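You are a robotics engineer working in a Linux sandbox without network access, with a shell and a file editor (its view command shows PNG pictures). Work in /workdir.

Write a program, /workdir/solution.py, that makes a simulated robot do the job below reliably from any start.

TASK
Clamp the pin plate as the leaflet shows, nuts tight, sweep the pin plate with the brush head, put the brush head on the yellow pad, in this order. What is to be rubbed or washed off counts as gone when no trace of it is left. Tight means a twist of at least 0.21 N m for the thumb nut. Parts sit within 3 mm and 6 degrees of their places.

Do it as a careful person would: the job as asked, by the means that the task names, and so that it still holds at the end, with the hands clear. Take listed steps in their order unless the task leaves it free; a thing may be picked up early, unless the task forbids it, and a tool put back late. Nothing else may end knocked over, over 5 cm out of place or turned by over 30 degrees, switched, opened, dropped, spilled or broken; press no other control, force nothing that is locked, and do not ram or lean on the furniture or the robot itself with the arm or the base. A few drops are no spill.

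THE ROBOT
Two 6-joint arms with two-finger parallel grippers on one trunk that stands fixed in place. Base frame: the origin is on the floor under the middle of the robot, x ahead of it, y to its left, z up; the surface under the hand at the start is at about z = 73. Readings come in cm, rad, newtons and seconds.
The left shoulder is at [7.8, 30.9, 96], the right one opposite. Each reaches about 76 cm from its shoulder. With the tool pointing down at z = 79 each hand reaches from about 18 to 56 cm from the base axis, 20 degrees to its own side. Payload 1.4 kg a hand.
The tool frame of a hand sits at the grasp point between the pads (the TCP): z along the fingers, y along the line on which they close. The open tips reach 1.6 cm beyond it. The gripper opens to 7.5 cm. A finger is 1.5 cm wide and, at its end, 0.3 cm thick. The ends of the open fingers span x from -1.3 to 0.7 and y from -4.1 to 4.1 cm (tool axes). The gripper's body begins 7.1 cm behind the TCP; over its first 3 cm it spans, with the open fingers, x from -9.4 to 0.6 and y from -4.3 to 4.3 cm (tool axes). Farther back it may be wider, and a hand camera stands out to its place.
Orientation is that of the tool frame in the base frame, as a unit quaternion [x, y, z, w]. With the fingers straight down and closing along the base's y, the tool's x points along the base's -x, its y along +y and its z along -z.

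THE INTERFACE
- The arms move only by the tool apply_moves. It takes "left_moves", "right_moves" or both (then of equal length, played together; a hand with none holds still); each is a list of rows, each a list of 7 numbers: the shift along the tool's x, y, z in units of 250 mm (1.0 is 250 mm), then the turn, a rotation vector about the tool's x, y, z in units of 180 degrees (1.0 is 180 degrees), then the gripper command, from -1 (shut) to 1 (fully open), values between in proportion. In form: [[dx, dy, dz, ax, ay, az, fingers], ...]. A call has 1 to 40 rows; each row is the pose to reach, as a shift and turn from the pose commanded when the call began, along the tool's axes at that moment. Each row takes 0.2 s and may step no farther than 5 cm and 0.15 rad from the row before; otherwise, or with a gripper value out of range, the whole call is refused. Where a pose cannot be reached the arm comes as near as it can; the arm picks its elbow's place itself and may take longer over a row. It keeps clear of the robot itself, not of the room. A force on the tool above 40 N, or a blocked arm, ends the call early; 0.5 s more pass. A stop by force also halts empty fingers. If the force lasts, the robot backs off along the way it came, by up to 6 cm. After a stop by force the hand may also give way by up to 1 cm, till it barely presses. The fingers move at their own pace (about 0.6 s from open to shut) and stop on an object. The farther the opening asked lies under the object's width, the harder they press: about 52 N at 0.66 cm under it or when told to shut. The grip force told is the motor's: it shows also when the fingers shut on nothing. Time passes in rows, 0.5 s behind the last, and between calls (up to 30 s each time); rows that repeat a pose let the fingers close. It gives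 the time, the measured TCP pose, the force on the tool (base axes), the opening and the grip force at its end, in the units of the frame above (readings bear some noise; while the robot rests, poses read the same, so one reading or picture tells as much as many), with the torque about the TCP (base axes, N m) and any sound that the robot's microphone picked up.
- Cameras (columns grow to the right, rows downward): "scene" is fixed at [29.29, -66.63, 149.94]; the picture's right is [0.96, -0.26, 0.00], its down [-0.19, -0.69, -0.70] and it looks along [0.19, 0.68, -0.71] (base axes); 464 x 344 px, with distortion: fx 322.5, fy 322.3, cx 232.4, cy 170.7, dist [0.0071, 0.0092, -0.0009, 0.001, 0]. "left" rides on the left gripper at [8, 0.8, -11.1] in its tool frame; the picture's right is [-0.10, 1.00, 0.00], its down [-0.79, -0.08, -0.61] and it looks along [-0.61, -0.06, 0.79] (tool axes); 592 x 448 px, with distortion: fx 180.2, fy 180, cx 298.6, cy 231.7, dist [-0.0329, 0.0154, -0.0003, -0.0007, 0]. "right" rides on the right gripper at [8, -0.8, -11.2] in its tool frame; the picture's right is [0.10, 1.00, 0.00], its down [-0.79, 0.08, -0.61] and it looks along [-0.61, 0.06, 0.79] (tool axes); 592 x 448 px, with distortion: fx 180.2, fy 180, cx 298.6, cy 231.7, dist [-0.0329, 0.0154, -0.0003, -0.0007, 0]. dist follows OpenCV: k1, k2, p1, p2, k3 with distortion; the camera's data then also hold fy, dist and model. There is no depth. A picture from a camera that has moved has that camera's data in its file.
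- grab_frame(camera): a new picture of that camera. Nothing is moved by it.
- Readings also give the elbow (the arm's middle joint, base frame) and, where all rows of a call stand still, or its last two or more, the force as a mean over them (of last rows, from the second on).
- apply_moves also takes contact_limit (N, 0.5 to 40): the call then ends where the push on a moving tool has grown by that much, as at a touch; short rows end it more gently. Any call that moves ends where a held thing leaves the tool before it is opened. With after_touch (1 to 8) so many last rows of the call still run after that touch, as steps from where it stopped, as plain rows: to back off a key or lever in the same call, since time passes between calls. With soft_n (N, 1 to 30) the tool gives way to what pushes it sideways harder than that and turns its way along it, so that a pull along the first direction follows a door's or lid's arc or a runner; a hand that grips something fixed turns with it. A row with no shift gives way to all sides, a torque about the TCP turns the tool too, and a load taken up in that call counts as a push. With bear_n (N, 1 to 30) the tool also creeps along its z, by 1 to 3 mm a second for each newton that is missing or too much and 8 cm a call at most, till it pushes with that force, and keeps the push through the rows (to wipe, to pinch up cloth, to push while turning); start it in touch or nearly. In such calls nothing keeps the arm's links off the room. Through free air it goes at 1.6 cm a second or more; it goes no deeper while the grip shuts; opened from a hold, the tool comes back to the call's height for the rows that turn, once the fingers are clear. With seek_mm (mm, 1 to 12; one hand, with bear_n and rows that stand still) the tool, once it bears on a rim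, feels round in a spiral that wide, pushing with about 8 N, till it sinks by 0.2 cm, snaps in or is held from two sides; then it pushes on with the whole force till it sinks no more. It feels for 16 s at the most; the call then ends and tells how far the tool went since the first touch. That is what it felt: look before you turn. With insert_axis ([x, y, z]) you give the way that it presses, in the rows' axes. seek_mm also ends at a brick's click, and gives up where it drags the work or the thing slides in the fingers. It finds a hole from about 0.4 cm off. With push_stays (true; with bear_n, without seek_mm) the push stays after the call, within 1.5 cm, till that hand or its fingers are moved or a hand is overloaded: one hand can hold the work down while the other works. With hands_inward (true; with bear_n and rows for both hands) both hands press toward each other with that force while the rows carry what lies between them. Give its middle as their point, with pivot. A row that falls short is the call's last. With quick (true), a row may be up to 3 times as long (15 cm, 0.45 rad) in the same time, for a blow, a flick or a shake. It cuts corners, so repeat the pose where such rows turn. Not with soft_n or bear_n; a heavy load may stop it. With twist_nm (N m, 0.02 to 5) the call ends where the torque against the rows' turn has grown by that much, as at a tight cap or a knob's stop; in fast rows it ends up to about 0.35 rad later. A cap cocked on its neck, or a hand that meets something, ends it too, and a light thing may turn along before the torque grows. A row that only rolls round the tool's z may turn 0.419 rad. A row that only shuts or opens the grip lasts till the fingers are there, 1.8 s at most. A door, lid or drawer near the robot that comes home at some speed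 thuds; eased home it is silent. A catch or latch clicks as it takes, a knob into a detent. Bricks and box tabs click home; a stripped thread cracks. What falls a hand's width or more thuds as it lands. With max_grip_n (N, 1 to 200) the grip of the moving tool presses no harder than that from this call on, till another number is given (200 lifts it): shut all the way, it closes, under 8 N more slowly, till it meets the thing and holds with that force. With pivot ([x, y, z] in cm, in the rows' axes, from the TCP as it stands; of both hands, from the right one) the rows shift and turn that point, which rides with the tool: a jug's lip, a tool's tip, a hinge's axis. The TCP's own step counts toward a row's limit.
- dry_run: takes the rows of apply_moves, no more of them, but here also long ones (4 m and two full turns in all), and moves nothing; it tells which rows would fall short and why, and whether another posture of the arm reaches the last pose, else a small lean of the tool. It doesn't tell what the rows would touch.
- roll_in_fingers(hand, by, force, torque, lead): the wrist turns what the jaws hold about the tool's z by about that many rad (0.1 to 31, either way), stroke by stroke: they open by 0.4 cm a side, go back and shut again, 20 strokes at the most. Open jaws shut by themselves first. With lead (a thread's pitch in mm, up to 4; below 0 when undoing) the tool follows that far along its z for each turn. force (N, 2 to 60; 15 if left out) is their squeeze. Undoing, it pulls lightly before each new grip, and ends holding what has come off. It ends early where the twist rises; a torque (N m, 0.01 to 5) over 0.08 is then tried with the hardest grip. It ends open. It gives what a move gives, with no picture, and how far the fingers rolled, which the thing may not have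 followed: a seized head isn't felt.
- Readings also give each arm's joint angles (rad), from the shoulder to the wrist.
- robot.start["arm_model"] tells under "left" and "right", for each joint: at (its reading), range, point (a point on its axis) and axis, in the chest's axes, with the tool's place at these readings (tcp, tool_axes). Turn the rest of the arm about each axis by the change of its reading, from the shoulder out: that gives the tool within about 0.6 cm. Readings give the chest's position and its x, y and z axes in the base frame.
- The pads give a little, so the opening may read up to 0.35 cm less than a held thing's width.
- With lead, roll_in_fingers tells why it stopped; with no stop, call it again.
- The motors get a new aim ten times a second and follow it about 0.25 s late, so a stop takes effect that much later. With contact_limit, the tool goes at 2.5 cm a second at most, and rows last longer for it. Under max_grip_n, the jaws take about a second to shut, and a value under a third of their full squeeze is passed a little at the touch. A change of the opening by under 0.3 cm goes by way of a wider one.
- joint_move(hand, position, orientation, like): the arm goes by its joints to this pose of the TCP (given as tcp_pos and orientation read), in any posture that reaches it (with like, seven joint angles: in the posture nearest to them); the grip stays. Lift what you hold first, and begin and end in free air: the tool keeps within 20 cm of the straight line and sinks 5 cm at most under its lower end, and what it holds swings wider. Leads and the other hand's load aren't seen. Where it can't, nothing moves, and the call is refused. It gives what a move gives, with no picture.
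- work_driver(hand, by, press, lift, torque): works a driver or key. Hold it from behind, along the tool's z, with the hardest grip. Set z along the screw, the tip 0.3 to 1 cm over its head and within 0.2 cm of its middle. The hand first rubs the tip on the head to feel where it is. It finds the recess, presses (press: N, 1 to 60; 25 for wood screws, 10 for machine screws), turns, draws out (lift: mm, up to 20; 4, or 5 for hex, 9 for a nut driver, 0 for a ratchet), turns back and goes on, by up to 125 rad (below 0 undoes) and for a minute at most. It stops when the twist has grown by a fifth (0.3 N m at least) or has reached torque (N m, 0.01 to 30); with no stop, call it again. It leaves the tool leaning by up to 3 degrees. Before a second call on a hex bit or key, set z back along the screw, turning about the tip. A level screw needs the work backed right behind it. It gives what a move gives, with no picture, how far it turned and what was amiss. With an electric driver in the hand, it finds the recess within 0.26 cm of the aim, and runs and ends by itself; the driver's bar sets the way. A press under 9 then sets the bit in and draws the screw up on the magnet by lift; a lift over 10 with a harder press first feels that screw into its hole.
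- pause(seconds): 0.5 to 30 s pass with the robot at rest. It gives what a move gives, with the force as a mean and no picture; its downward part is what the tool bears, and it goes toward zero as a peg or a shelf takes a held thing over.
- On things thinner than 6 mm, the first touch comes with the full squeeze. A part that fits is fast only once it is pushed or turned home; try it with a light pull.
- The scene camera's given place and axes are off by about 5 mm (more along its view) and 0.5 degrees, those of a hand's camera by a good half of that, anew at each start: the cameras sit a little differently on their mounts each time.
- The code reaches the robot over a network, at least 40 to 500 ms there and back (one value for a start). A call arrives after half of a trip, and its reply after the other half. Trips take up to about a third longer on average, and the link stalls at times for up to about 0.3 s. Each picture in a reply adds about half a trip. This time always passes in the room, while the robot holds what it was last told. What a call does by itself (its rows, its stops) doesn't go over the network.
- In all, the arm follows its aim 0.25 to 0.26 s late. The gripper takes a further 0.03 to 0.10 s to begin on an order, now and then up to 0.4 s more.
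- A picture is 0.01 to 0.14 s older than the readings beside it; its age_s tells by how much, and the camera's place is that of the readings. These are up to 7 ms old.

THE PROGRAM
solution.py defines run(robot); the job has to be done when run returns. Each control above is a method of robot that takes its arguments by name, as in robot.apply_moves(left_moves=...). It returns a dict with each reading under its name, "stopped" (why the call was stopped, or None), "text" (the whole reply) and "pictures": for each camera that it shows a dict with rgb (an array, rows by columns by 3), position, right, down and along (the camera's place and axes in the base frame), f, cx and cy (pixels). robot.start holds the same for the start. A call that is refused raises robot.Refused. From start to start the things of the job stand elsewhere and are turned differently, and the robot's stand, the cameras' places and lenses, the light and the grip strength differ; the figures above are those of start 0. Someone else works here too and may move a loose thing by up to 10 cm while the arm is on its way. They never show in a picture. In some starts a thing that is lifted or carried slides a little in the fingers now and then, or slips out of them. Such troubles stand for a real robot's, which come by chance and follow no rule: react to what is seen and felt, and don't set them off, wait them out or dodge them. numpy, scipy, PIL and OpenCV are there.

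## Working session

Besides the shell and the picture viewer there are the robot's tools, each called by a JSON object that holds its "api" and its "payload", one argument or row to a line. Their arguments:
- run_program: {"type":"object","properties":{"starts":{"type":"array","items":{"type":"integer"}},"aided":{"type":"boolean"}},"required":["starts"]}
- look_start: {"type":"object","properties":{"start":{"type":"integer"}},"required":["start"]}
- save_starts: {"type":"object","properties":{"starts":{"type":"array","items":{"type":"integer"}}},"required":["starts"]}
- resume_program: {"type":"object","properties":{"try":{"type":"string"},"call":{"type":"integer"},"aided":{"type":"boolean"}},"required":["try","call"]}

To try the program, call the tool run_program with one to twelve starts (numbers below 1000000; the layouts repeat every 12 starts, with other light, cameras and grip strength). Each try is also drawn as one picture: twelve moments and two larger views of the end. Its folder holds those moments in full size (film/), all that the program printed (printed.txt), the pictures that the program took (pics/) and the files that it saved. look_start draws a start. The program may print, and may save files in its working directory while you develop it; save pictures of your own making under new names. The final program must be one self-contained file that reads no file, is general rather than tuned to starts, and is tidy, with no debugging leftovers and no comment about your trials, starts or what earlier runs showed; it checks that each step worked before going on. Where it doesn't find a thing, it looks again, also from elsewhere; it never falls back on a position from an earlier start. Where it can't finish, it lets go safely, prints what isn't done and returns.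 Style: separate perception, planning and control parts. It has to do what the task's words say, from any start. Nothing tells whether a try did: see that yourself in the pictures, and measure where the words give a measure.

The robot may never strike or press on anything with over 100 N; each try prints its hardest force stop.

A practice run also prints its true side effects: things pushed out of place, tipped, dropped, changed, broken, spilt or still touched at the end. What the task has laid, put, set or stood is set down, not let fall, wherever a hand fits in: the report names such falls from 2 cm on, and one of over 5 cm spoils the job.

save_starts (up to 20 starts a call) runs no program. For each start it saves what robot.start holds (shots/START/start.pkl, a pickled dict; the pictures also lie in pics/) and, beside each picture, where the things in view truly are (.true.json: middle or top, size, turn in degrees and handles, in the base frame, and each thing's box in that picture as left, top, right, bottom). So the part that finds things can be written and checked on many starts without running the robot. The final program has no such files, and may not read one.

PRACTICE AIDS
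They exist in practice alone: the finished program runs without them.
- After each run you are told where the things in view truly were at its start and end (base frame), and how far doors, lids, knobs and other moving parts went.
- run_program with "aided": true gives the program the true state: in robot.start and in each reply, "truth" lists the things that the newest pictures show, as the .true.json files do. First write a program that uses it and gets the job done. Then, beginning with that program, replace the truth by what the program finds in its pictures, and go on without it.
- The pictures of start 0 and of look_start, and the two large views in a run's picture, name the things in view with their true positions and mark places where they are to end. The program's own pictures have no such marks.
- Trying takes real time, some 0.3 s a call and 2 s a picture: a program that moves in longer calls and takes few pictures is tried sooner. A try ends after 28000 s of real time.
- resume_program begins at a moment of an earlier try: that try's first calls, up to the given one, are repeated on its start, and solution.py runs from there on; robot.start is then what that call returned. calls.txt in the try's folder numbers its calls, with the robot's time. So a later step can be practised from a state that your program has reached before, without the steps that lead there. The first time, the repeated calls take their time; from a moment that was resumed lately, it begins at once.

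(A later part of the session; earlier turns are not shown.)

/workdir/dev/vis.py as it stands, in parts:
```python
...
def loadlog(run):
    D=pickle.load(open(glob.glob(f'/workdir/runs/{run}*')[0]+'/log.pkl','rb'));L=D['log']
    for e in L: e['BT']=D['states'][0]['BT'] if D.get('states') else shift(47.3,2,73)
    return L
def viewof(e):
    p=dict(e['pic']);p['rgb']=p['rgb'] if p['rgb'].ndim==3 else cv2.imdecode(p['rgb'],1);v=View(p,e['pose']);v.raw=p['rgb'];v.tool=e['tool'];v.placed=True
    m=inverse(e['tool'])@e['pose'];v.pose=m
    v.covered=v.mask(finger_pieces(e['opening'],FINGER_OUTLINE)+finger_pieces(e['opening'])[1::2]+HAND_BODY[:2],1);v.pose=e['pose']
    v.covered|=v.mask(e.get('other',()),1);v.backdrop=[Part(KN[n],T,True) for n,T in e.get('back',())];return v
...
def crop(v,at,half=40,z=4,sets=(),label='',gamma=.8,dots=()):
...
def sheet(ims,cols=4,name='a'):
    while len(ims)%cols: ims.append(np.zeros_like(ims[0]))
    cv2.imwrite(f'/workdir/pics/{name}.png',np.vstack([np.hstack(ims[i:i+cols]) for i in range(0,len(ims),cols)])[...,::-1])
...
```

{"api": "run_program", "payload": {
  "starts": [73,74,75,69,70,71,85,86],
  "aided": true
}}

```text
start 73: the program ran to its end; ended at 1665 s after 923 calls; force stops 0; side effects: none; picture: runs/031_start73/film.png
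truly, at the start (base frame, cm): locating pin middle [55.9, 36.9, 75.6], turned -157.0 degrees; locating pin middle [59.8, 28.4, 75.6], turned -164.0 degrees; rest button middle [51.2, 38.4, 75.0], turned -34.0 degrees; rest button middle [50.0, 34.6, 75.0], turned 38.0 degrees; stop pin middle [41.2, 47.6, 73.9], turned 2.0 degrees; stop pin middle [59.6, 24.1, 75.7], turned 114.0 degrees; pin plate middle [56.5, -24.8, 74.7], turned -90.0 degrees; heel post middle [64.8, -13.2, 75.5], turned 8.0 degrees; buffer sleeve middle [64.7, -5.2, 74.3], turned -165.0 degrees; strap clamp middle [43.1, -20.4, 74.4], turned 90.0 degrees; thick washer middle [37.4, -19.0, 74.8], turned -90.0 degrees; heel post middle [49.0, -24.0, 76.4], turned -90.0 degrees; buffer sleeve middle [56.3, -41.5, 73.8], turned -177.0 degrees; strap clamp middle [66.7, -25.4, 73.6], turned 75.0 degrees; thick washer middle [37.4, -24.5, 74.8], turned -90.0 degrees; thumb nut middle [37.4, -30.0, 74.6], turned -90.0 degrees
truly, at the end (base frame, cm): stop pin middle [51.2, -0.8, 77.5], turned -9.0 degrees; stop pin middle [51.2, 4.8, 77.5], turned 95.0 degrees; pin plate middle [47.4, 2.0, 78.9], turned -90.0 degrees; strap clamp middle [47.4, -8.8, 80.4], turned -90.0 degrees; thick washer middle [47.3, -8.2, 81.2], turned -79.0 degrees; heel post middle [47.3, -11.4, 78.1], turned 0.0 degrees; buffer sleeve middle [47.4, -8.2, 78.1], turned 127.0 degrees; strap clamp middle [47.4, 12.8, 80.4], turned 90.0 degrees; thumb nut middle [47.3, 12.2, 82.3], turned -86.0 degrees; thumb nut middle [47.3, -8.2, 82.3], turned -81.0 degrees; brush head middle [56.5, 36.6, 78.3], turned -90.0 degrees; yellow pad top [56.3, 36.5, 73.8], turned -90.0 degrees; lens case middle [44.1, -54.7, 74.5], turned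 -90.0 degrees
Setback: something has moved.
Setback: the buffer sleeve lies otherwise than it seemed.
Setback: the buffer sleeve is not between the fingers.
Setback: the buffer sleeve lies otherwise than it seemed.
Setback: the fingers did not shut on the buffer sleeve.
Setback: the buffer sleeve lies otherwise than it seemed.
Done: the plate is clamped and swept, and the brush head is on the pad.

start 74: the program ran to its end; ended at 1736 s after 956 calls; force stops 0; side effects: none; picture: runs/031_start74/film.png
truly, at the start (base frame, cm): locating pin middle [49.9, 42.9, 75.6], turned -118.0 degrees; locating pin middle [54.2, 50.3, 74.8], turned 153.0 degrees; rest button middle [46.7, 42.9, 75.0], turned -138.0 degrees; rest button middle [49.8, 28.1, 75.0], turned 3.0 degrees; stop pin middle [66.6, 25.4, 74.9], turned 108.0 degrees; stop pin middle [38.8, 41.5, 75.7], turned 159.0 degrees; pin plate middle [56.5, -24.8, 74.7], turned -90.0 degrees; heel post middle [58.3, 1.2, 76.3], turned -6.0 degrees; buffer sleeve middle [50.4, -33.9, 74.6], turned 136.0 degrees; strap clamp middle [43.1, -20.4, 74.4], turned 90.0 degrees; thick washer middle [37.4, -19.0, 74.8], turned -90.0 degrees; heel post middle [51.4, -30.1, 74.9], turned -171.0 degrees; buffer sleeve middle [65.3, -16.3, 74.3], turned -54.0 degrees; strap clamp middle [43.1, -33.1, 74.4], turned -90.0 degrees; thick washer middle [37.4, -24.5, 74.8], turned -90.0 degrees; thumb nut middle [37.4, -30.0, 74.6], turned -90.0 degrees
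truly, at the end (base frame, cm): stop pin middle [51.2, -0.8, 77.5], turned 79.0 degrees; stop pin middle [51.3, 4.8, 77.5], turned 108.0 degrees; pin plate middle [47.3, 2.1, 78.9], turned -90.0 degrees; heel post middle [47.3, -11.4, 78.1], turned 56.0 degrees; buffer sleeve middle [47.4, -8.2, 78.1], turned 172.0 degrees; strap clamp middle [47.3, 12.8, 80.4], turned 90.0 degrees; thick washer middle [47.4, -8.1, 81.2], turned 128.0 degrees; strap clamp middle [47.4, -8.8, 80.4], turned -90.0 degrees; thumb nut middle [47.3, -8.2, 82.3], turned -97.0 degrees; thumb nut middle [47.3, 12.2, 82.3], turned -124.0 degrees; brush head middle [56.3, 36.4, 78.3], turned 105.0 degrees; yellow pad top [56.3, 36.5, 73.8], turned -90.0 degrees; lens case middle [44.1, -54.7, 74.5], turned -90.0 degrees
Setback: the left hand was stopped on its way.
Setback: the heel post slipped out of the fingers.
Setback: the strap clamp does not go into its place.
Setback: the brush head lies otherwise than it seemed.
Setback: the left hand was stopped on its way.
Setback: the brush head slipped out of the fingers.
Done: the plate is clamped and swept, and the brush head is on the pad.

start 75: the program ran to its end; ended at 1531 s after 846 calls; force stops 0; side effects: none; picture: runs/031_start75/film.png
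truly, at the start (base frame, cm): locating pin middle [54.0, 32.9, 75.6], turned 38.0 degrees; locating pin middle [58.5, 31.7, 75.6], turned -172.0 degrees; rest button middle [44.3, 42.4, 74.2], turned -36.0 degrees; rest button middle [66.3, 17.7, 73.7], turned -81.0 degrees; stop pin middle [50.7, 21.3, 75.7], turned -61.0 degrees; stop pin middle [57.4, 28.2, 75.7], turned -147.0 degrees; pin plate middle [56.5, -29.8, 74.7], turned -90.0 degrees; heel post middle [58.3, -14.6, 76.3], turned 126.0 degrees; buffer sleeve middle [49.0, -35.0, 75.1], turned -90.0 degrees; strap clamp middle [43.1, -25.4, 74.4], turned 90.0 degrees; thick washer middle [37.4, -24.0, 74.8], turned -90.0 degrees; heel post middle [63.5, -14.6, 75.5], turned 64.0 degrees; buffer sleeve middle [66.2, -27.2, 74.3], turned -147.0 degrees; strap clamp middle [50.0, -41.7, 74.4], turned 72.0 degrees; thick washer middle [37.4, -29.5, 74.8], turned -90.0 degrees; thumb nut middle [37.4, -35.0, 74.6], turned -90.0 degrees
truly, at the end (base frame, cm): locating pin middle [45.9, 2.8, 77.4], turned 33.0 degrees; stop pin middle [51.2, -0.2, 77.5], turned -86.0 degrees; stop pin middle [51.2, -5.8, 77.5], turned -175.0 degrees; pin plate middle [47.4, -3.0, 78.9], turned 90.0 degrees; heel post middle [47.3, -16.4, 78.1], turned -162.0 degrees; buffer sleeve middle [47.4, -13.3, 78.1], turned -37.0 degrees; strap clamp middle [47.4, 7.9, 80.4], turned 90.0 degrees; thick washer middle [47.3, 7.1, 81.2], turned -61.0 degrees; heel post middle [47.4, 10.4, 78.1], turned 117.0 degrees; strap clamp middle [47.3, -13.7, 80.4], turned -89.0 degrees; thick washer middle [47.3, -13.2, 81.2], turned -73.0 degrees; thumb nut middle [47.3, 7.2, 82.3], turned -78.0 degrees; thumb nut middle [47.3, -13.2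, 82.3], turned -95.0 degrees; brush head middle [56.3, 31.4, 78.3], turned 1.0 degrees; yellow pad top [56.3, 31.5, 73.8], turned -90.0 degrees; lens case middle [44.1, -59.7, 74.5], turned -90.0 degrees
Setback: the rest button lies otherwise than it seemed.
Done: the plate is clamped and swept, and the brush head is on the pad.

start 69: the program ran to its end; ended at 1623 s after 821 calls; force stops 0; side effects: none; picture: runs/031_start69/film.png
truly, at the start (base frame, cm): locating pin middle [50.6, 38.7, 75.6], turned 128.0 degrees; locating pin middle [59.1, 18.3, 75.6], turned -39.0 degrees; rest button middle [64.9, 10.7, 74.2], turned -11.0 degrees; rest button middle [54.3, 40.0, 75.0], turned 86.0 degrees; stop pin middle [44.4, 43.3, 75.7], turned 134.0 degrees; stop pin middle [61.6, 34.2, 74.9], turned -2.0 degrees; pin plate middle [56.5, -24.8, 74.7], turned -90.0 degrees; heel post middle [66.7, 7.1, 75.5], turned -89.0 degrees; buffer sleeve middle [58.0, -9.7, 75.1], turned -164.0 degrees; strap clamp middle [43.1, -20.4, 74.4], turned 90.0 degrees; thick washer middle [37.4, -19.0, 74.8], turned -90.0 degrees; heel post middle [60.4, -4.9, 76.3], turned -48.0 degrees; buffer sleeve middle [65.0, -19.2, 74.3], turned 178.0 degrees; strap clamp middle [43.1, -33.1, 74.4], turned -90.0 degrees; thick washer middle [37.4, -24.5, 74.8], turned -90.0 degrees; thumb nut middle [37.4, -30.0, 74.6], turned -90.0 degrees
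truly, at the end (base frame, cm): stop pin middle [51.2, 4.8, 77.5], turned 89.0 degrees; stop pin middle [51.3, -0.8, 77.5], turned -38.0 degrees; pin plate middle [47.4, 2.1, 78.9], turned -90.0 degrees; heel post middle [47.4, 15.4, 78.1], turned -125.0 degrees; buffer sleeve middle [47.4, -8.2, 78.1], turned -108.0 degrees; strap clamp middle [47.3, 12.8, 80.4], turned 88.0 degrees; thick washer middle [47.4, 12.2, 81.2], turned -54.0 degrees; heel post middle [47.3, -11.4, 78.1], turned -22.0 degrees; strap clamp middle [47.3, -8.8, 80.4], turned -90.0 degrees; thick washer middle [47.4, -8.2, 81.2], turned -84.0 degrees; thumb nut middle [47.3, -8.2, 82.3], turned -96.0 degrees; thumb nut middle [47.3, 12.2, 82.3], turned 86.0 degrees; brush head middle [56.1, 36.4, 78.3], turned -1.0 degrees; yellow pad top [56.3, 36.5, 73.8], turned -90.0 degrees; lens case middle [44.1, -54.7, 74.5], turned -90.0 degrees
Done: the plate is clamped and swept, and the brush head is on the pad.

start 70: the program ran to its end; ended at 1136 s after 662 calls; force stops 0; side effects: none; picture: runs/031_start70/film.png
truly, at the start (base frame, cm): locating pin middle [54.5, 24.5, 75.6], turned -85.0 degrees; locating pin middle [50.3, 30.7, 75.6], turned 149.0 degrees; rest button middle [62.6, 26.0, 74.2], turned 120.0 degrees; rest button middle [51.3, 42.0, 75.0], turned 167.0 degrees; stop pin middle [44.6, 42.4, 75.7], turned -132.0 degrees; stop pin middle [52.8, 35.1, 75.7], turned 123.0 degrees; pin plate middle [56.5, -24.8, 74.7], turned -90.0 degrees; heel post middle [61.7, -0.7, 75.5], turned 88.0 degrees; buffer sleeve middle [48.1, -33.0, 75.1], turned -24.0 degrees; strap clamp middle [43.1, -20.4, 74.4], turned 90.0 degrees; thick washer middle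 [37.4, -19.0, 74.8], turned -90.0 degrees; heel post middle [48.7, -29.0, 74.9], turned -3.0 degrees; buffer sleeve middle [60.1, -36.2, 75.1], turned 126.0 degrees; strap clamp middle [43.1, -33.1, 74.4], turned -90.0 degrees; thick washer middle [37.4, -24.5, 74.8], turned -90.0 degrees; thumb nut middle [37.4, -30.0, 74.6], turned -90.0 degrees
truly, at the end (base frame, cm): locating pin middle [45.8, 7.8, 77.4], turned -161.0 degrees; locating pin middle [48.8, -3.8, 77.4], turned 136.0 degrees; rest button middle [45.8, -3.8, 76.8], turned -61.0 degrees; rest button middle [48.8, 7.8, 76.8], turned 153.0 degrees; stop pin middle [51.2, 4.8, 77.5], turned -143.0 degrees; stop pin middle [51.2, -0.8, 77.5], turned 36.0 degrees; pin plate middle [47.3, 2.1, 78.9], turned -90.0 degrees; heel post middle [47.3, -11.4, 78.1], turned 97.0 degrees; buffer sleeve middle [47.4, -8.1, 78.1], turned 52.0 degrees; strap clamp middle [45.7, -22.6, 74.4], turned 83.0 degrees; thick washer middle [37.4, -19.0, 74.8], turned -90.0 degrees; heel post middle [47.3, 15.5, 78.1], turned 131.0 degrees; buffer sleeve middle [47.3, 12.3, 78.1], turned -171.0 degrees; strap clamp middle [47.3, -8.8, 80.4], turned -90.0 degrees; thick washer middle [37.4, -24.5, 74.8], turned -90.0 degrees; thumb nut middle [37.4, -30.0, 74.6], turned -90.0 degrees
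Setback: the left hand was stopped on its way.
Setback: the rest button slipped out of the fingers.
Setback: something has moved.
Setback: the right hand was stopped on its way.
Setback: the strap clamp slipped out of the fingers.
Not done: fit the strap clamps; fit the thick washers; fit the thumb nuts; tighten the thumb nuts; sweep the pin plate; put the brush head on the pad.

start 71: the program ran to its end; ended at 1477 s after 816 calls; force stops 0; side effects: none; picture: runs/031_start71/film.png
truly, at the start (base frame, cm): locating pin middle [52.5, 35.7, 74.5], turned -93.0 degrees; locating pin middle [59.6, 10.8, 75.6], turned -42.0 degrees; rest button middle [64.4, 31.7, 74.2], turned -87.0 degrees; rest button middle [54.0, 47.3, 74.2], turned -105.0 degrees; stop pin middle [41.1, 43.7, 75.7], turned -16.0 degrees; stop pin middle [51.3, 31.3, 75.7], turned -18.0 degrees; pin plate middle [56.5, -24.8, 74.7], turned -90.0 degrees; heel post middle [65.4, 5.3, 75.5], turned 86.0 degrees; buffer sleeve middle [66.0, -14.0, 74.3], turned -103.0 degrees; strap clamp middle [43.1, -20.4, 74.4], turned 90.0 degrees; thick washer middle [37.4, -19.0, 74.8], turned -90.0 degrees; heel post middle [66.1, -26.7, 75.5], turned 124.0 degrees; buffer sleeve middle [54.3, -37.7, 75.1], turned 66.0 degrees; strap clamp middle [43.1, -33.1, 74.4], turned -90.0 degrees; thick washer middle [37.4, -24.5, 74.8], turned -90.0 degrees; thumb nut middle [37.4, -30.0, 74.6], turned -90.0 degrees
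truly, at the end (base frame, cm): stop pin middle [51.2, -0.8, 77.5], turned -71.0 degrees; stop pin middle [51.3, 4.8, 77.5], turned -46.0 degrees; pin plate middle [47.4, 2.1, 78.9], turned -90.0 degrees; strap clamp middle [47.3, 12.7, 80.4], turned 89.0 degrees; heel post middle [47.3, -11.4, 78.1], turned -162.0 degrees; buffer sleeve middle [47.4, -8.1, 78.1], turned 154.0 degrees; strap clamp middle [47.4, -8.7, 80.4], turned -90.0 degrees; thick washer middle [47.3, -8.1, 81.2], turned -107.0 degrees; thumb nut middle [47.3, 12.2, 82.3], turned -78.0 degrees; thumb nut middle [47.3, -8.2, 82.3], turned -79.0 degrees; brush head middle [56.1, 36.3, 78.3], turned 178.0 degrees; yellow pad top [56.3, 36.5, 73.8], turned -90.0 degrees; lens case middle [44.1, -54.7, 74.5], turned -90.0 degrees
Done: the plate is clamped and swept, and the brush head is on the pad.

start 85: the program ran to its end; ended at 1788 s after 839 calls; force stops 0; side effects: none; picture: runs/031_start85/film.png
truly, at the start (base frame, cm): locating pin middle [55.9, 36.9, 75.6], turned -157.0 degrees; locating pin middle [59.8, 28.4, 75.6], turned -164.0 degrees; rest button middle [51.2, 38.4, 75.0], turned -34.0 degrees; rest button middle [50.0, 34.6, 75.0], turned 38.0 degrees; stop pin middle [41.2, 47.6, 73.9], turned 2.0 degrees; stop pin middle [59.6, 24.1, 75.7], turned 114.0 degrees; pin plate middle [56.5, -24.8, 74.7], turned -90.0 degrees; heel post middle [64.8, -13.2, 75.5], turned 8.0 degrees; buffer sleeve middle [64.7, -5.2, 74.3], turned -165.0 degrees; strap clamp middle [43.1, -20.4, 74.4], turned 90.0 degrees; thick washer middle [37.4, -19.0, 74.8], turned -90.0 degrees; heel post middle [49.0, -24.0, 76.4], turned -90.0 degrees; buffer sleeve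 middle [56.3, -41.5, 73.8], turned -177.0 degrees; strap clamp middle [66.7, -25.4, 73.6], turned 75.0 degrees; thick washer middle [37.4, -24.5, 74.8], turned -90.0 degrees; thumb nut middle [37.4, -30.0, 74.6], turned -90.0 degrees
truly, at the end (base frame, cm): stop pin middle [51.2, -0.8, 77.5], turned -139.0 degrees; stop pin middle [51.2, 4.8, 77.5], turned 90.0 degrees; pin plate middle [47.4, 2.1, 78.9], turned -90.0 degrees; strap clamp middle [47.3, -8.8, 80.4], turned -90.0 degrees; thick washer middle [47.3, -8.1, 81.2], turned -74.0 degrees; heel post middle [47.3, -11.4, 78.1], turned 0.0 degrees; buffer sleeve middle [47.4, -8.2, 78.1], turned -159.0 degrees; strap clamp middle [47.3, 12.8, 80.4], turned 89.0 degrees; thumb nut middle [47.3, 12.2, 82.3], turned -88.0 degrees; thumb nut middle [47.3, -8.2, 82.3], turned -87.0 degrees; brush head middle [56.5, 36.5, 78.3], turned -90.0 degrees; yellow pad top [56.3, 36.5, 73.8], turned -90.0 degrees; lens case middle [44.1, -54.7, 74.5], turned -90.0 degrees
Setback: the buffer sleeve lies otherwise than it seemed.
Setback: the left hand was stopped on its way.
Setback: the buffer sleeve slipped out of the fingers.
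Setback: something has moved.
Done: the plate is clamped and swept, and the brush head is on the pad.

start 86: the program ran to its end; ended at 1572 s after 843 calls; force stops 0; side effects: none; picture: runs/031_start86/film.png
truly, at the start (base frame, cm): locating pin middle [49.9, 42.9, 75.6], turned -118.0 degrees; locating pin middle [54.2, 50.3, 74.8], turned 153.0 degrees; rest button middle [46.7, 42.9, 75.0], turned -138.0 degrees; rest button middle [49.8, 28.1, 75.0], turned 3.0 degrees; stop pin middle [66.6, 25.4, 74.9], turned 108.0 degrees; stop pin middle [38.8, 41.5, 75.7], turned 159.0 degrees; pin plate middle [56.5, -24.8, 74.7], turned -90.0 degrees; heel post middle [58.3, 1.2, 76.3], turned -6.0 degrees; buffer sleeve middle [50.4, -33.9, 74.6], turned 136.0 degrees; strap clamp middle [43.1, -20.4, 74.4], turned 90.0 degrees; thick washer middle [37.4, -19.0, 74.8], turned -90.0 degrees; heel post middle [51.4, -30.1, 74.9], turned -171.0 degrees; buffer sleeve middle [65.3, -16.3, 74.3], turned -54.0 degrees; strap clamp middle [43.1, -33.1, 74.4], turned -90.0 degrees; thick washer middle [37.4, -24.5, 74.8], turned -90.0 degrees; thumb nut middle [37.4, -30.0, 74.6], turned -90.0 degrees
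truly, at the end (base frame, cm): stop pin middle [51.2, -0.8, 77.5], turned 85.0 degrees; stop pin middle [51.2, 4.8, 77.5], turned 107.0 degrees; pin plate middle [47.3, 2.1, 78.9], turned -90.0 degrees; heel post middle [47.3, -11.4, 78.1], turned 53.0 degrees; buffer sleeve middle [47.4, -8.2, 78.1], turned 175.0 degrees; strap clamp middle [47.4, 12.8, 80.4], turned 90.0 degrees; thick washer middle [47.3, -8.2, 81.2], turned 114.0 degrees; heel post middle [47.4, 15.4, 78.1], turned -154.0 degrees; buffer sleeve middle [47.4, 12.2, 78.1], turned -14.0 degrees; strap clamp middle [47.3, -8.7, 80.4], turned -90.0 degrees; thick washer middle [47.3, 12.2, 81.2], turned -62.0 degrees; thumb nut middle [47.3, -8.2, 82.3], turned -92.0 degrees; thumb nut middle [47.3, 12.2, 82.3], turned -114.0 degrees; brush head middle [56.4, 36.5, 78.3], turned 105.0 degrees; yellow pad top [56.3, 36.5, 73.8], turned -90.0 degrees; lens case middle [44.1, -54.7, 74.5], turned -90.0 degrees
Done: the plate is clamped and swept, and the brush head is on the pad.
```

```bash
cd /workdir/dev; python sm.py 031_start70 | cut -c1-260; tail -30 /workdir/runs/031_start70/notes.txt | cut -c1-200
```

```text
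# 031_start70
 !!surveyed {}
45 p15 button l (4,40) 5>5 !stopped: stopped in row 12 (left hand): the held thing left the tool;  !the left hand was stopped on its way !!sought ['rest button'] [ 6.2 26.6 10.7] {} !the rest button slipped out of the fingers
70 p20 button l (4,40) 0>0 |1v d0/0 L-0.02 ok0.52,0.75
94 p24 button l (15,24) 25>25 !!sought ['rest button'] [15.3 24. 1.2] {} !something has moved
107 p28 button l (15,24) 15>15 |1v d1/0 L-0.21 ok0.49,0.94
129 p32 pin l (7,22) 5>5 |1v d0/0 L0.14 ok0.53,0.54
148 p36 pin l (3,29) 20>20 |1v d0/0 L0.03 ok0.51,0.60
167 p40 pin l (-3,40) 10>10 |1v d0/0 L-0.09 ok0.79,0.69
187 p44 pin l (6,33) 20>20 |1v d1/0 L-0.14 ok0.78,0.80
210 p48 post r (14,-3) 40>40 |1v d0/0 L0.15 ok0.55,0.65
233 p52 post r (1,-31) 33>60 |1v d0/0 L0.02 ok0.61,0.64
254 p56 sleeve r (1,-35) 5>5 |1v d0/0 L0.03 ok0.45,0.80
276 p60 sleeve r (13,-38) 30>30 |1v d1/0 L0.06 ok0.53,0.69
298 p64 plate r (9,-27) 20>20 |1v d0/0 L0.01 ok0.37,0.69
319 p68 clamp r (-4,-35) 0>0 |1v d0/0 L-0.03 ok0.64,0.78
339 p72 clamp r (-4,-22) 35>35 !stopped: stopped in row 11 (right hand): the held thing left the tool; !the right hand was stopped on its way !!sought ['strap clamp'] [ -0.9 -18.6 13.8] {} !the strap clamp slipped out of the fingers
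363 p77 SHOVE right strap clamp [ -1.61 -24.67 1.4 ] [ -2.78 -24.93 1.4 ] lean 15 hd 82 pit 13 jaw !!shoved stopped in row 15 (right hand): the force on the tool changed  !!sought ['strap clamp'] [ -2.8 -24.9 1.4] {}
381 p81 SHOVE right strap clamp [ -1.62 -24.68 1.4 ] [ -2.79 -24.95 1.4 ] lean 15 hd 82 pit 13 jaw !!shoved stopped in row 15 (right hand): the force on the tool changed  !!sought ['strap clamp'] [ -2.8 -24.9 1.4] {}
398 p85 SHOVE right strap clamp [ -1.61 -24.68 1.4 ] [ -2.78 -24.94 1.4 ] lean 15 hd 82 pit 13 jaw !!shoved stopped in row 15 (right hand): the force on the tool changed  !!sought ['strap clamp'] [ -2.8 -24.9 1.4] {}
415 p89 SHOVE right strap clamp [ -1.62 -24.68 1.4 ] [ -2.79 -24.95 1.4 ] lean 15 hd 82 pit 13 jaw !!shoved stopped in row 15 (right hand): the force on the tool changed  !!sought ['strap clamp'] [ -2.8 -24.9 1.4] {}
432 p93 SHOVE right strap clamp [ -1.63 -24.68 1.4 ] [ -2.8 -24.95 1.4 ] lean 15 hd 82 pit 13 jaw  !!shoved stopped in row 15 (right hand): the force on the tool changed  !!sought ['strap clamp'] [ -2.8 -24.9 1.4] {}
451 p97 SHOVE right strap clamp [ -1.62 -24.67 1.4 ] [ -2.79 -24.93 1.4 ] lean 15 hd 82 pit 13 jaw !!shoved stopped in row 15 (right hand): the force on the tool changed  !!sought ['strap clamp'] [ -2.8 -24.9 1.4] {}
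468 p101 SHOVE right strap clamp [ -1.62 -24.67 1.4 ] [ -2.79 -24.94 1.4 ] lean 15 hd 82 pit 13 jaw !!shoved stopped in row 15 (right hand): the force on the tool changed  !!sought ['strap clamp'] [ -2.8 -24.9 1.4] {}
485 p105 SHOVE right strap clamp [ -1.62 -24.66 1.4 ] [ -2.79 -24.93 1.4 ] lean 15 hd 82 pit 13 jaw !!shoved stopped in row 14 (right hand): the force on the tool changed  !!sought ['strap clamp'] [ -2.8 -24.9 1.4] {}
503 p109 SHOVE right strap clamp [ -1.62 -24.66 1.4 ] [ -2.79 -24.92 1.4 ] lean 15 hd 82 pit 13 jaw !!shoved stopped in row 15 (right hand): the force on the tool changed  !!sought ['strap clamp'] [ -2.8 -24.9 1.4] {}
520 p113 SHOVE right strap clamp [ -1.62 -24.69 1.4 ] [ -2.79 -24.95 1.4 ] lean 15 hd 82 pit 13 jaw !!shoved stopped in row 15 (right hand): the force on the tool changed  !!sought ['strap clamp'] [ -2.8 -25. 1.4] {}
538 p117 SHOVE right strap clamp [ -1.63 -24.67 1.4 ] [ -2.8 -24.94 1.4 ] lean 15 hd 82 pit 13 jaw  !!shoved stopped in row 15 (right hand): the force on the tool changed  !!sought ['strap clamp'] [ -2.8 -24.9 1.4] {}
555 p121 SHOVE right strap clamp [ -1.62 -24.68 1.4 ] [ -2.79 -24.94 1.4 ] lean 15 hd 82 pit 13 jaw !!shoved stopped in row 14 (right hand): the force on the tool changed  !!sought ['strap clamp'] [ -2.8 -24.9 1.4] {}
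573 p125 SHOVE right strap clamp [ -1.62 -24.66 1.4 ] [ -2.79 -24.93 1.4 ] lean 15 hd 82 pit 13 jaw !!shoved stopped in row 15 (right hand): the force on the tool changed  !!sought ['strap clamp'] [ -2.8 -24.9 1.4] {}
591 p129 SHOVE right strap clamp [ -1.64 -24.66 1.4 ] [ -2.81 -24.93 1.4 ] lean 15 hd 82 pit 13 jaw !!shoved stopped in row 15 (right hand): the force on the tool changed  !!sought ['strap clamp'] [ -2.8 -24.9 1.4] {}
608 p133 SHOVE right strap clamp [ -1.63 -24.66 1.4 ] [ -2.8 -24.93 1.4 ] lean 15 hd 82 pit 13 jaw  !!shoved stopped in row 15 (right hand): the force on the tool changed  !!sought ['strap clamp'] [ -2.8 -24.9 1.4] {}
626 p137 SHOVE right strap clamp [ -1.63 -24.66 1.4 ] [ -2.8 -24.93 1.4 ] lean 15 hd 82 pit 13 jaw  !!shoved stopped in row 16 (right hand): the force on the tool changed  !!sought ['strap clamp'] [ -2.8 -24.9 1.4] {}
643 p141 SHOVE right strap clamp [ -1.63 -24.67 1.4 ] [ -2.8 -24.94 1.4 ] lean 15 hd 82 pit 13 jaw  !!shoved stopped in row 15 (right hand): the force on the tool changed  !!sought ['strap clamp'] [ -2.8 -24.9 1.4] {}
662 p145 == END t=1136 real=1652
 608 p133    lead -4.95
 608 p133 !sought ['strap clamp'] [ -2.8 -24.9   1.4] {}
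 608 p133 found strap clamp 1.55 False at [ -1.6 -24.7   1.4] tilt 0 | err mm [ 0.7 -0.6 -0. ] true tilt 180
 608 p133 == t=1032 real=1512 SHOVE right strap clamp [ -1.63 -24.66   1.4 ] [ -2.8  -24.93   1.4 ] lean 15 hd   82 pit  13 jaw  -7
 612 p134 refit strap clamp merit 1.42 mm [-0.8  1.9 -1.1] deg [ 0.4  2.3 -0. ] at [ -1.7 -24.5   1.3] tilt 2 | err mm [-0.1  1.3 -1.1] true tilt 180
 612 p134    lead 2.40
 613 p134    settle [-1.  -1.   0.2]
 614 p134    settle [-0.2  0.7  0.9]
 615 p134 !shoved stopped in row 15 (right hand): the force on the tool changed by as much as was asked; the commanded pose now lies on the row's line, as far along as the tool got mm [24.7 -0.5  9. ]
 626 p137    lead -4.79
 626 p137 !sought ['strap clamp'] [ -2.8 -24.9   1.4] {}
 626 p137 found strap clamp 1.58 False at [ -1.6 -24.7   1.4] tilt 0 | err mm [ 0.7 -0.6 -0. ] true tilt 180
 626 p137 == t=1065 real=1562 SHOVE right strap clamp [ -1.63 -24.66   1.4 ] [ -2.8  -24.93   1.4 ] lean 15 hd   82 pit  13 jaw  -7
 630 p138 refit strap clamp merit 1.29 mm [-0.5  0.9  0. ] deg [-0.  -0.1  0.1] at [ -1.7 -24.6   1.4] tilt 0 | err mm [0.2 0.3 0. ] true tilt 180
 630 p138    lead 2.43
 631 p138    settle [-0.1 -0.6  1.5]
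 632 p138 !shoved stopped in row 16 (right hand): the force on the tool changed by as much as was asked; the commanded pose now lies on the row's line, as far along as the tool got mm [23.9 -0.3  9.5]
 643 p141    lead -4.83
 643 p141 !sought ['strap clamp'] [ -2.8 -24.9   1.4] {}
 643 p141 found strap clamp 1.57 False at [ -1.6 -24.7   1.4] tilt 0 | err mm [ 0.7 -0.7  0. ] true tilt 180
 643 p141 == t=1098 real=1606 SHOVE right strap clamp [ -1.63 -24.67   1.4 ] [ -2.8  -24.94   1.4 ] lean 15 hd   82 pit  13 jaw  -7
 647 p142 refit strap clamp merit 1.33 mm [-0.5  1.6 -0. ] deg [-0.  -0.1  0.4] at [ -1.7 -24.5   1.4] tilt 0 | err mm [0.2 1.  0. ] true tilt 180
 647 p142    lead 2.46
 648 p142    settle [-1.   0.8  1.3]
 649 p142    settle [0.8 0.1 0.7]
 650 p142 !shoved stopped in row 15 (right hand): the force on the tool changed by as much as was asked; the commanded pose now lies on the row's line, as far along as the tool got mm [25.4 -1.6  9.3]
 661 p145    lead 4.85
 661 p145 !sought ['strap clamp'] [ -2.8 -24.9   1.4] {}
 661 p145 found strap clamp 1.59 False at [ -1.6 -24.7   1.4] tilt 0 | err mm [-0.3 -0.7  0. ] true tilt 180
 662 p145 == END t=1136 real=1652
```

```bash
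cd /workdir/dev; cat > t8.py <<'E'
from vis import *
L=loadlog('031_start70')
ims=[]
for k in (74,75,76,77,78,79,80,81):
    v=viewof(L[k]);ims.append(crop(v,(-1.6,-24.7,1.4),55,4,label=str(k)))
sheet(ims,4)
E
python t8.py; for s in 73 74 85; do python sm.py 031_start$s | cut -c1-330; done
```

```text
# 031_start73
 !!surveyed {}
45 p15 button l (4,36) 5>5 |1v d0/0 L0.02 ok0.57,0.59
66 p19 button l (3,33) 5>5 |1v d1/0 L0.79 R-0.21 ok0.47,0.81
86 p23 pin l (9,35) 10>10 |1v d0/0 L0.06 ok0.54,0.40
105 p27 pin l (12,26) 20>20 |1v d1/0 L0.02 ok0.48,0.44
125 p31 pin l (12,22) 15>15 |1v d3/0 |d3/0 L0.06 ok0.79,0.65
151 p36 pin l (-6,46) 30>60 !!sought ['stop pin'] [-6.1 45.6 0.9] {} !something has moved
166 p40 pin l (-5,52) 10>10 STOP |1v d1/0 L0.05
185 p44 pin l (-15,33) 40>50 |1v d0/0 L0.02 ok0.65,0.72
208 p48 post r (2,-26) 0>0 |1v d0/0 L-0.03 ok0.64,0.91
230 p52 post r (18,-15) 40>40 |1v d1/0 L0.07 ok0.45,0.73
253 p56 sleeve r (17,-7) 40>40 |1v d0/0 L0.06 ok0.56,0.49
275 p60 sleeve r (9,-44) 15>15 STOP !the buffer sleeve lies otherwise than it seemed
279 p61 sleeve r (9,-44) 10>10 STOP !!sought ['buffer sleeve'] [ 9.1 -43.3 1.7] {} !the buffer sleeve is not between the fingers
300 p66 sleeve r (9,-43) 16>5 STOP !the buffer sleeve lies otherwise than it seemed
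304 p67 sleeve r (9,-43) 15>15 STOP !!sought ['buffer sleeve'] [ 9. -43. 1.7] {} !the fingers did not shut on the buffer sleeve
325 p72 sleeve r (10,-43) 20>55 !the buffer sleeve lies otherwise than it seemed
329 p73 sleeve r (10,-43) 5>5 STOP |1v d2/0 |d9/0 L-0.02
352 p78 sleeve r (-15,-12) 30>60 |1v d0/0 L0.06 ok0.69,0.72
373 p82 plate r (9,-27) 20>20 |1v d0/0 L-0.05 ok0.44,0.77
393 p86 clamp r (-4,-22) 5>5 |1v d0/0 L-0.04 ok0.63,0.87
418 p90 SHOVE right strap clamp [ 19.39 -27.41 0.6 ] [ 18.19 -26.32 0.6 ] lean 35 hd 1 pit 35 jaw  !!shoved None mm [ 7.7 -3.3 4. ] deg [-0.8 -2. -0. ] !!sought ['strap clamp'] [ 18.2 -26.3 0.6] {}
436 p94 clamp r (18,-27) 40>40 |1v d0/1 L0.04 ok0.56,0.80
456 p98 washer r (-10,-21) 10>10 |1v d0/0 L-0.07 ok0.64,0.51
479 p102 washer r (-10,-26) 35>35 |1v d1/0 L-0.04 ok0.48,0.60
502 p106 nut r (-10,-38) 10>10 |1v d1/0 L0.02 ok0.77,0.40
525 p110 nut r (-10,-32) 35>35 |1v d0/0 L0.04 ok0.68,0.40
552 p114 == TIGHTEN left 32 0.50 0.55 0.55 0.40 0.25 0.20 0.20 0.10 0.00 0.00 !!not tight [-0.08 -0.06 -0.04 -0.03 0.04 -0.01 -0.02 -0.02 -0.02 0. 0. 0.00 0.00 24 0.31 0.25 0.22 0.13 0.22 0.32 0.32] idle 0.05
666 p126 == TIGHTEN right 32 0.50 0.45 0.30 0.20 0.15 0.15 0.00 0.00 !!not tight [ 0.01 0.01 -0.02 -0.01 -0.02 0.01 -0.02 -0.04 -0.04 0. -0. 0.00 0.00 !!not tight [-0.03 0. 0.03 0.01 0.02 0.01 0. 0. 0.03 -0.03 0.02] idle 0 0.00 0.00 !!not tight [0.01 0. 0.03 0.03 0.04 0.01 0.03 0.03 0.04 0.01 0.07] idle 0.00 0.00 28 0.19 0.19 0.
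808 p140 == TIGHTEN left 32 0.00 t [0.23 0.24 0.08 0.21 0.28 0.34 0.42] idle 0.05
821 p141 head l (19,-1) 37>25 STOP |1v d1/1 L0.09
843 p145 head l (-13,32) 35>55 !!inspect 1.00 0.37 |1v d1/1 !!inspect 0.96 0.21 !!dust 0.21 change 0.34 |1v d1/0 !!inspect 0.96 0.22 !!dust 0.22 change 0.05 |1v d1/0 !!inspect 0.95 0.20 !!dust 0.20 change 0.03
910 p157 head l (3,3) 55>55 |1v d0/2 L-0.06 ok0.55,0.37
923 p159 == END t=1665 real=3545
# 031_start74
 !!surveyed {}
45 p15 button l (-1,41) 5>5 |1v d1/0 L0.01 ok0.52,0.48
65 p19 button l (2,26) 0>0 |1v d1/0 L0.06 ok0.43,0.60
85 p23 pin l (3,41) 0>0 |1v d0/0 L-0.08 ok0.49,0.38
108 p27 pin l (7,48) 20>20 |1v d1/0 L-0.12 ok0.41,0.47
129 p31 pin l (-8,40) 10>10 |1v d0/0 L0.93 |1v d0/0 |d1/0 L0.25 R0.05 ok0.79,0.45
163 p37 pin l (19,23) 30>30 |1v d0/0 L0.09 ok0.72,0.64
188 p41 post r (11,-1) 30>30 |1v d7/0 |d7/0 L0.04 ok0.70,0.89
217 p46 post r (4,-32) 16>5 STOP |1v d1/0 L-0.01 !!sought ['heel post'] [-15. -1.5 1.9] {}
243 p52 post l (-14,-2) 30>60 !stopped: stopped in row 14 (left hand): the held thing left the tool;  !the left hand was stopped on its way !!sought ['heel post'] [-8.1 1.5 10.2] {} !the heel post slipped out of the fingers
268 p57 post l (-10,-3) 30>60 |1v d0/0 L0.06 ok0.47,0.58
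288 p61 sleeve r (18,-18) 30>30 |1v d4/0 |d5/0 L0.11 ok0.51,0.75
315 p66 sleeve r (3,-36) 0>0 STOP |1v d1/0 L-0.04
335 p70 sleeve l (-15,6) 30>60 |1v d1/0 L0.00 ok0.67,0.65
357 p74 plate r (9,-27) 20>20 |1v d1/0 L0.13 ok0.46,0.63
379 p78 clamp r (-4,-35) 5>5 |1v d1/1 L-0.06 ok0.65,0.83
403 p82 clamp r (-4,-22) 30>30 |1v d0/1 L3.27 |1v d0/0 |d0/0 L3.54 |1v d0/1 L3.31 |1v d0/0 L3.35 |1v d1/2 !!short 0.7 ["row 2 (row 2: the arm can't take that pose from this post L3.26 |1v d1/6 !!short 1.3 ["row 1 (row 1: the arm can't take that pose from this post !!short 1.0 ["w 2 (row 2: the arm can't take that pose from this 
499 p98 clamp l (-13,9) 10>10 |1v d0/2 L0.11 ok0.61,0.64
522 p102 washer r (-10,-21) 5>5 |1v d0/0 L-0.10 ok0.70,0.55
543 p106 washer r (-10,-26) 30>30 |1v d0/0 L-0.12 ok0.48,0.67
563 p110 nut r (-10,-32) 5>5 |1v d0/0 L0.04 ok0.77,0.35
585 p114 nut r (4,-40) 30>30 |1v d1/0 L-0.00 ok0.74,0.35
608 p118 == TIGHTEN left 32 0.60 0.55 0.50 0.35 0.40 0.30 0.15 0.20 0.10 0.05 0.00 0.2 0.16 0.26 0.26 0.26 0.29 0.3 0.3 ] idle 0.04
700 p129 == TIGHTEN right 32 0.55 0.45 0.35 0.30 0.20 0.10 0.05 0.05 0.00 0.00 !!not tight [-0. -0.02 -0.02 -0.02 -0.02 0.01 -0.02 -0.02 0.02 -0. -0.0 0.00 0.00 0.22 0.12 0.2 0.2 0.26 0.29 0.34 0.38] idle 0.04
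807 p141 == TIGHTEN left 32 0.00 0.26 0.29 0.2 0.04 0.15 0.24 0.3 0.44] idle 0.04
823 p142 head l (20,8) 40>40 STOP !the brush head lies otherwise than it seemed
827 p143 head l (20,8) 40>40 STOP |1v d3/1 |d3/1 L0.14
851 p148 head l (-13,29) 35>55 !stopped: stopped in row 10 (left hand): the held thing left the tool;  !the left hand was stopped on its way !!sought ['brush head'] [-11.9 27.6 9. ] {} !the brush head slipped out of the fingers
875 p153 head l (-14,29) 35>55 !!inspect 0.98 0.50 |1v d0/0 !!inspect 0.99 0.08 !!dust 0.08 change 0.46 |1v d1/2 !!inspect 0.97 0.08 !!dust 0.08 change 0.04 |1v d0/0 !!inspect 0.98 0.08 !!dust 0.08 change 0.05
944 p165 head l (-4,3) 55>55 |1v d0/0 L-0.02 ok0.60,0.62
956 p167 == END t=1736 real=3548
# 031_start85
 !!surveyed {}
44 p15 button l (4,36) 5>5 |1v d1/0 L-0.02 ok0.52,0.45
64 p19 button l (3,33) 5>5 |1v d0/0 L-0.05 ok0.45,0.91
82 p23 pin l (9,35) 10>10 |1v d0/0 L0.02 ok0.55,0.50
103 p27 pin l (12,26) 20>20 |1v d0/0 L0.03 ok0.49,0.47
122 p31 pin l (12,22) 15>15 |1v d1/0 L0.04 ok0.79,0.65
144 p35 pin l (-6,46) 30>60 |1v d0/0 L1.30 |1v d0/0 |d2/0 L0.66 R-0.14 ok0.62,0.59 ok0.87,0.63
191 p44 post r (2,-26) 0>0 |1v d0/0 L-0.01 ok0.62,0.83
211 p48 post r (18,-15) 40>40 |1v d0/0 L0.06 ok0.45,0.61
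236 p52 sleeve r (17,-7) 45>45 |1v d0/0 L0.08 ok0.57,0.57
257 p56 sleeve r (9,-44) 5>5 STOP !the buffer sleeve lies otherwise than it seemed
261 p57 sleeve r (9,-43) 5>5 STOP |1v d5/0 !stopped: stopped in row 23 (right hand): the held thing left the tool; !the left hand was stopped on its way !!sought ['buffer sleeve'] [-14.5 6. 3.1] {} !the buffer sleeve slipped out of the fingers
286 p62 sleeve r (-15,6) 50>40 |1v d1/0 L0.14 ok0.17,0.78
306 p66 plate r (9,-27) 20>20 |1v d1/0 L-0.00 ok0.46,0.66
326 p70 clamp r (-4,-22) 5>5 |1v d0/0 L0.04 ok0.63,0.79
346 p74 SHOVE right strap clamp [ 19.4 -27.41 0.6 ] [ 18.2 -26.32 0.6 ] lean 35 hd 1 pit 35 jaw 0 !!shoved None mm [ 8. -3.9 2.7] deg [-1. -1.3 -0.3] !!sought ['strap clamp'] [ 18.2 -26.3 0.6] {}
364 p78 clamp r (18,-27) 40>40 |1v d1/1 L0.02 ok0.56,0.81
387 p82 washer r (-10,-21) 10>10 |1v d0/0 L-0.01 ok0.64,0.51
408 p86 washer r (-10,-26) 35>35 |1v d0/0 L-0.11 ok0.50,0.63
429 p90 nut r (-10,-38) 10>10 |1v d1/0 L-0.01 ok0.78,0.38
451 p94 nut r (-10,-32) 35>35 |1v d1/0 L-0.02 ok0.53,0.31
475 p98 == TIGHTEN left 32 0.60 0.60 0.60 0.40 0.45 0.30 0.25 0.15 0.05 0.05 0.00 0.19 0.2 0.22 0.2 0.21 0.25 0.29 0.3 ] idle 0.04
565 p109 == TIGHTEN right 32 0.50 0.40 0.35 0.25 0.15 0.15 0.00 0.00 !!not tight [-0.01 -0.03 -0.03 -0.02 -0.02 -0.05 -0.02 0.03 -0.03 -0.01 0.00 0.00 !!not tight [ 0.01 -0.03 -0.03 -0.02 -0.03 -0.04 -0.01 0.04 0. -0.03 -0 0.00 0.00 !!not tight [ 0. -0.05 0.05 0.04 0.02 0.05 0.03 0.02 0.03 0.04 0.02] id 0.00 0.00 16 0.16 0.23 0.
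704 p123 == TIGHTEN left 32 0.00 !tight [0.32 0.4 0.37] idle 0.04
713 p124 SHOVE left brush head [19.38 0.43 1.8 ] [18.55 -1.53 1.8 ] lean 35 hd -96 pit 17 jaw 30 !!sought ['brush head'] [19.4 0.4 1.8] {}
722 p126 head l (18,-1) 50>50 !!sought ['brush head'] [17.8 -0.6 4.5] {} !something has moved
737 p130 head l (19,-1) 38>30 STOP |1v d1/2 L0.28
760 p134 head l (-12,36) 35>55 !!inspect 0.98 0.39 |1v d1/1 !!inspect 0.93 0.21 !!dust 0.21 change 0.39 |1v d1/0 !!inspect 0.94 0.20 !!dust 0.20 change 0.03 |1v d1/1 !!inspect 0.89 0.21 !!dust 0.21 change 0.02
829 p146 head l (6,6) 55>55 |1v d1/0 L0.00 ok0.58,0.48
839 p148 == END t=1787 real=3466
```

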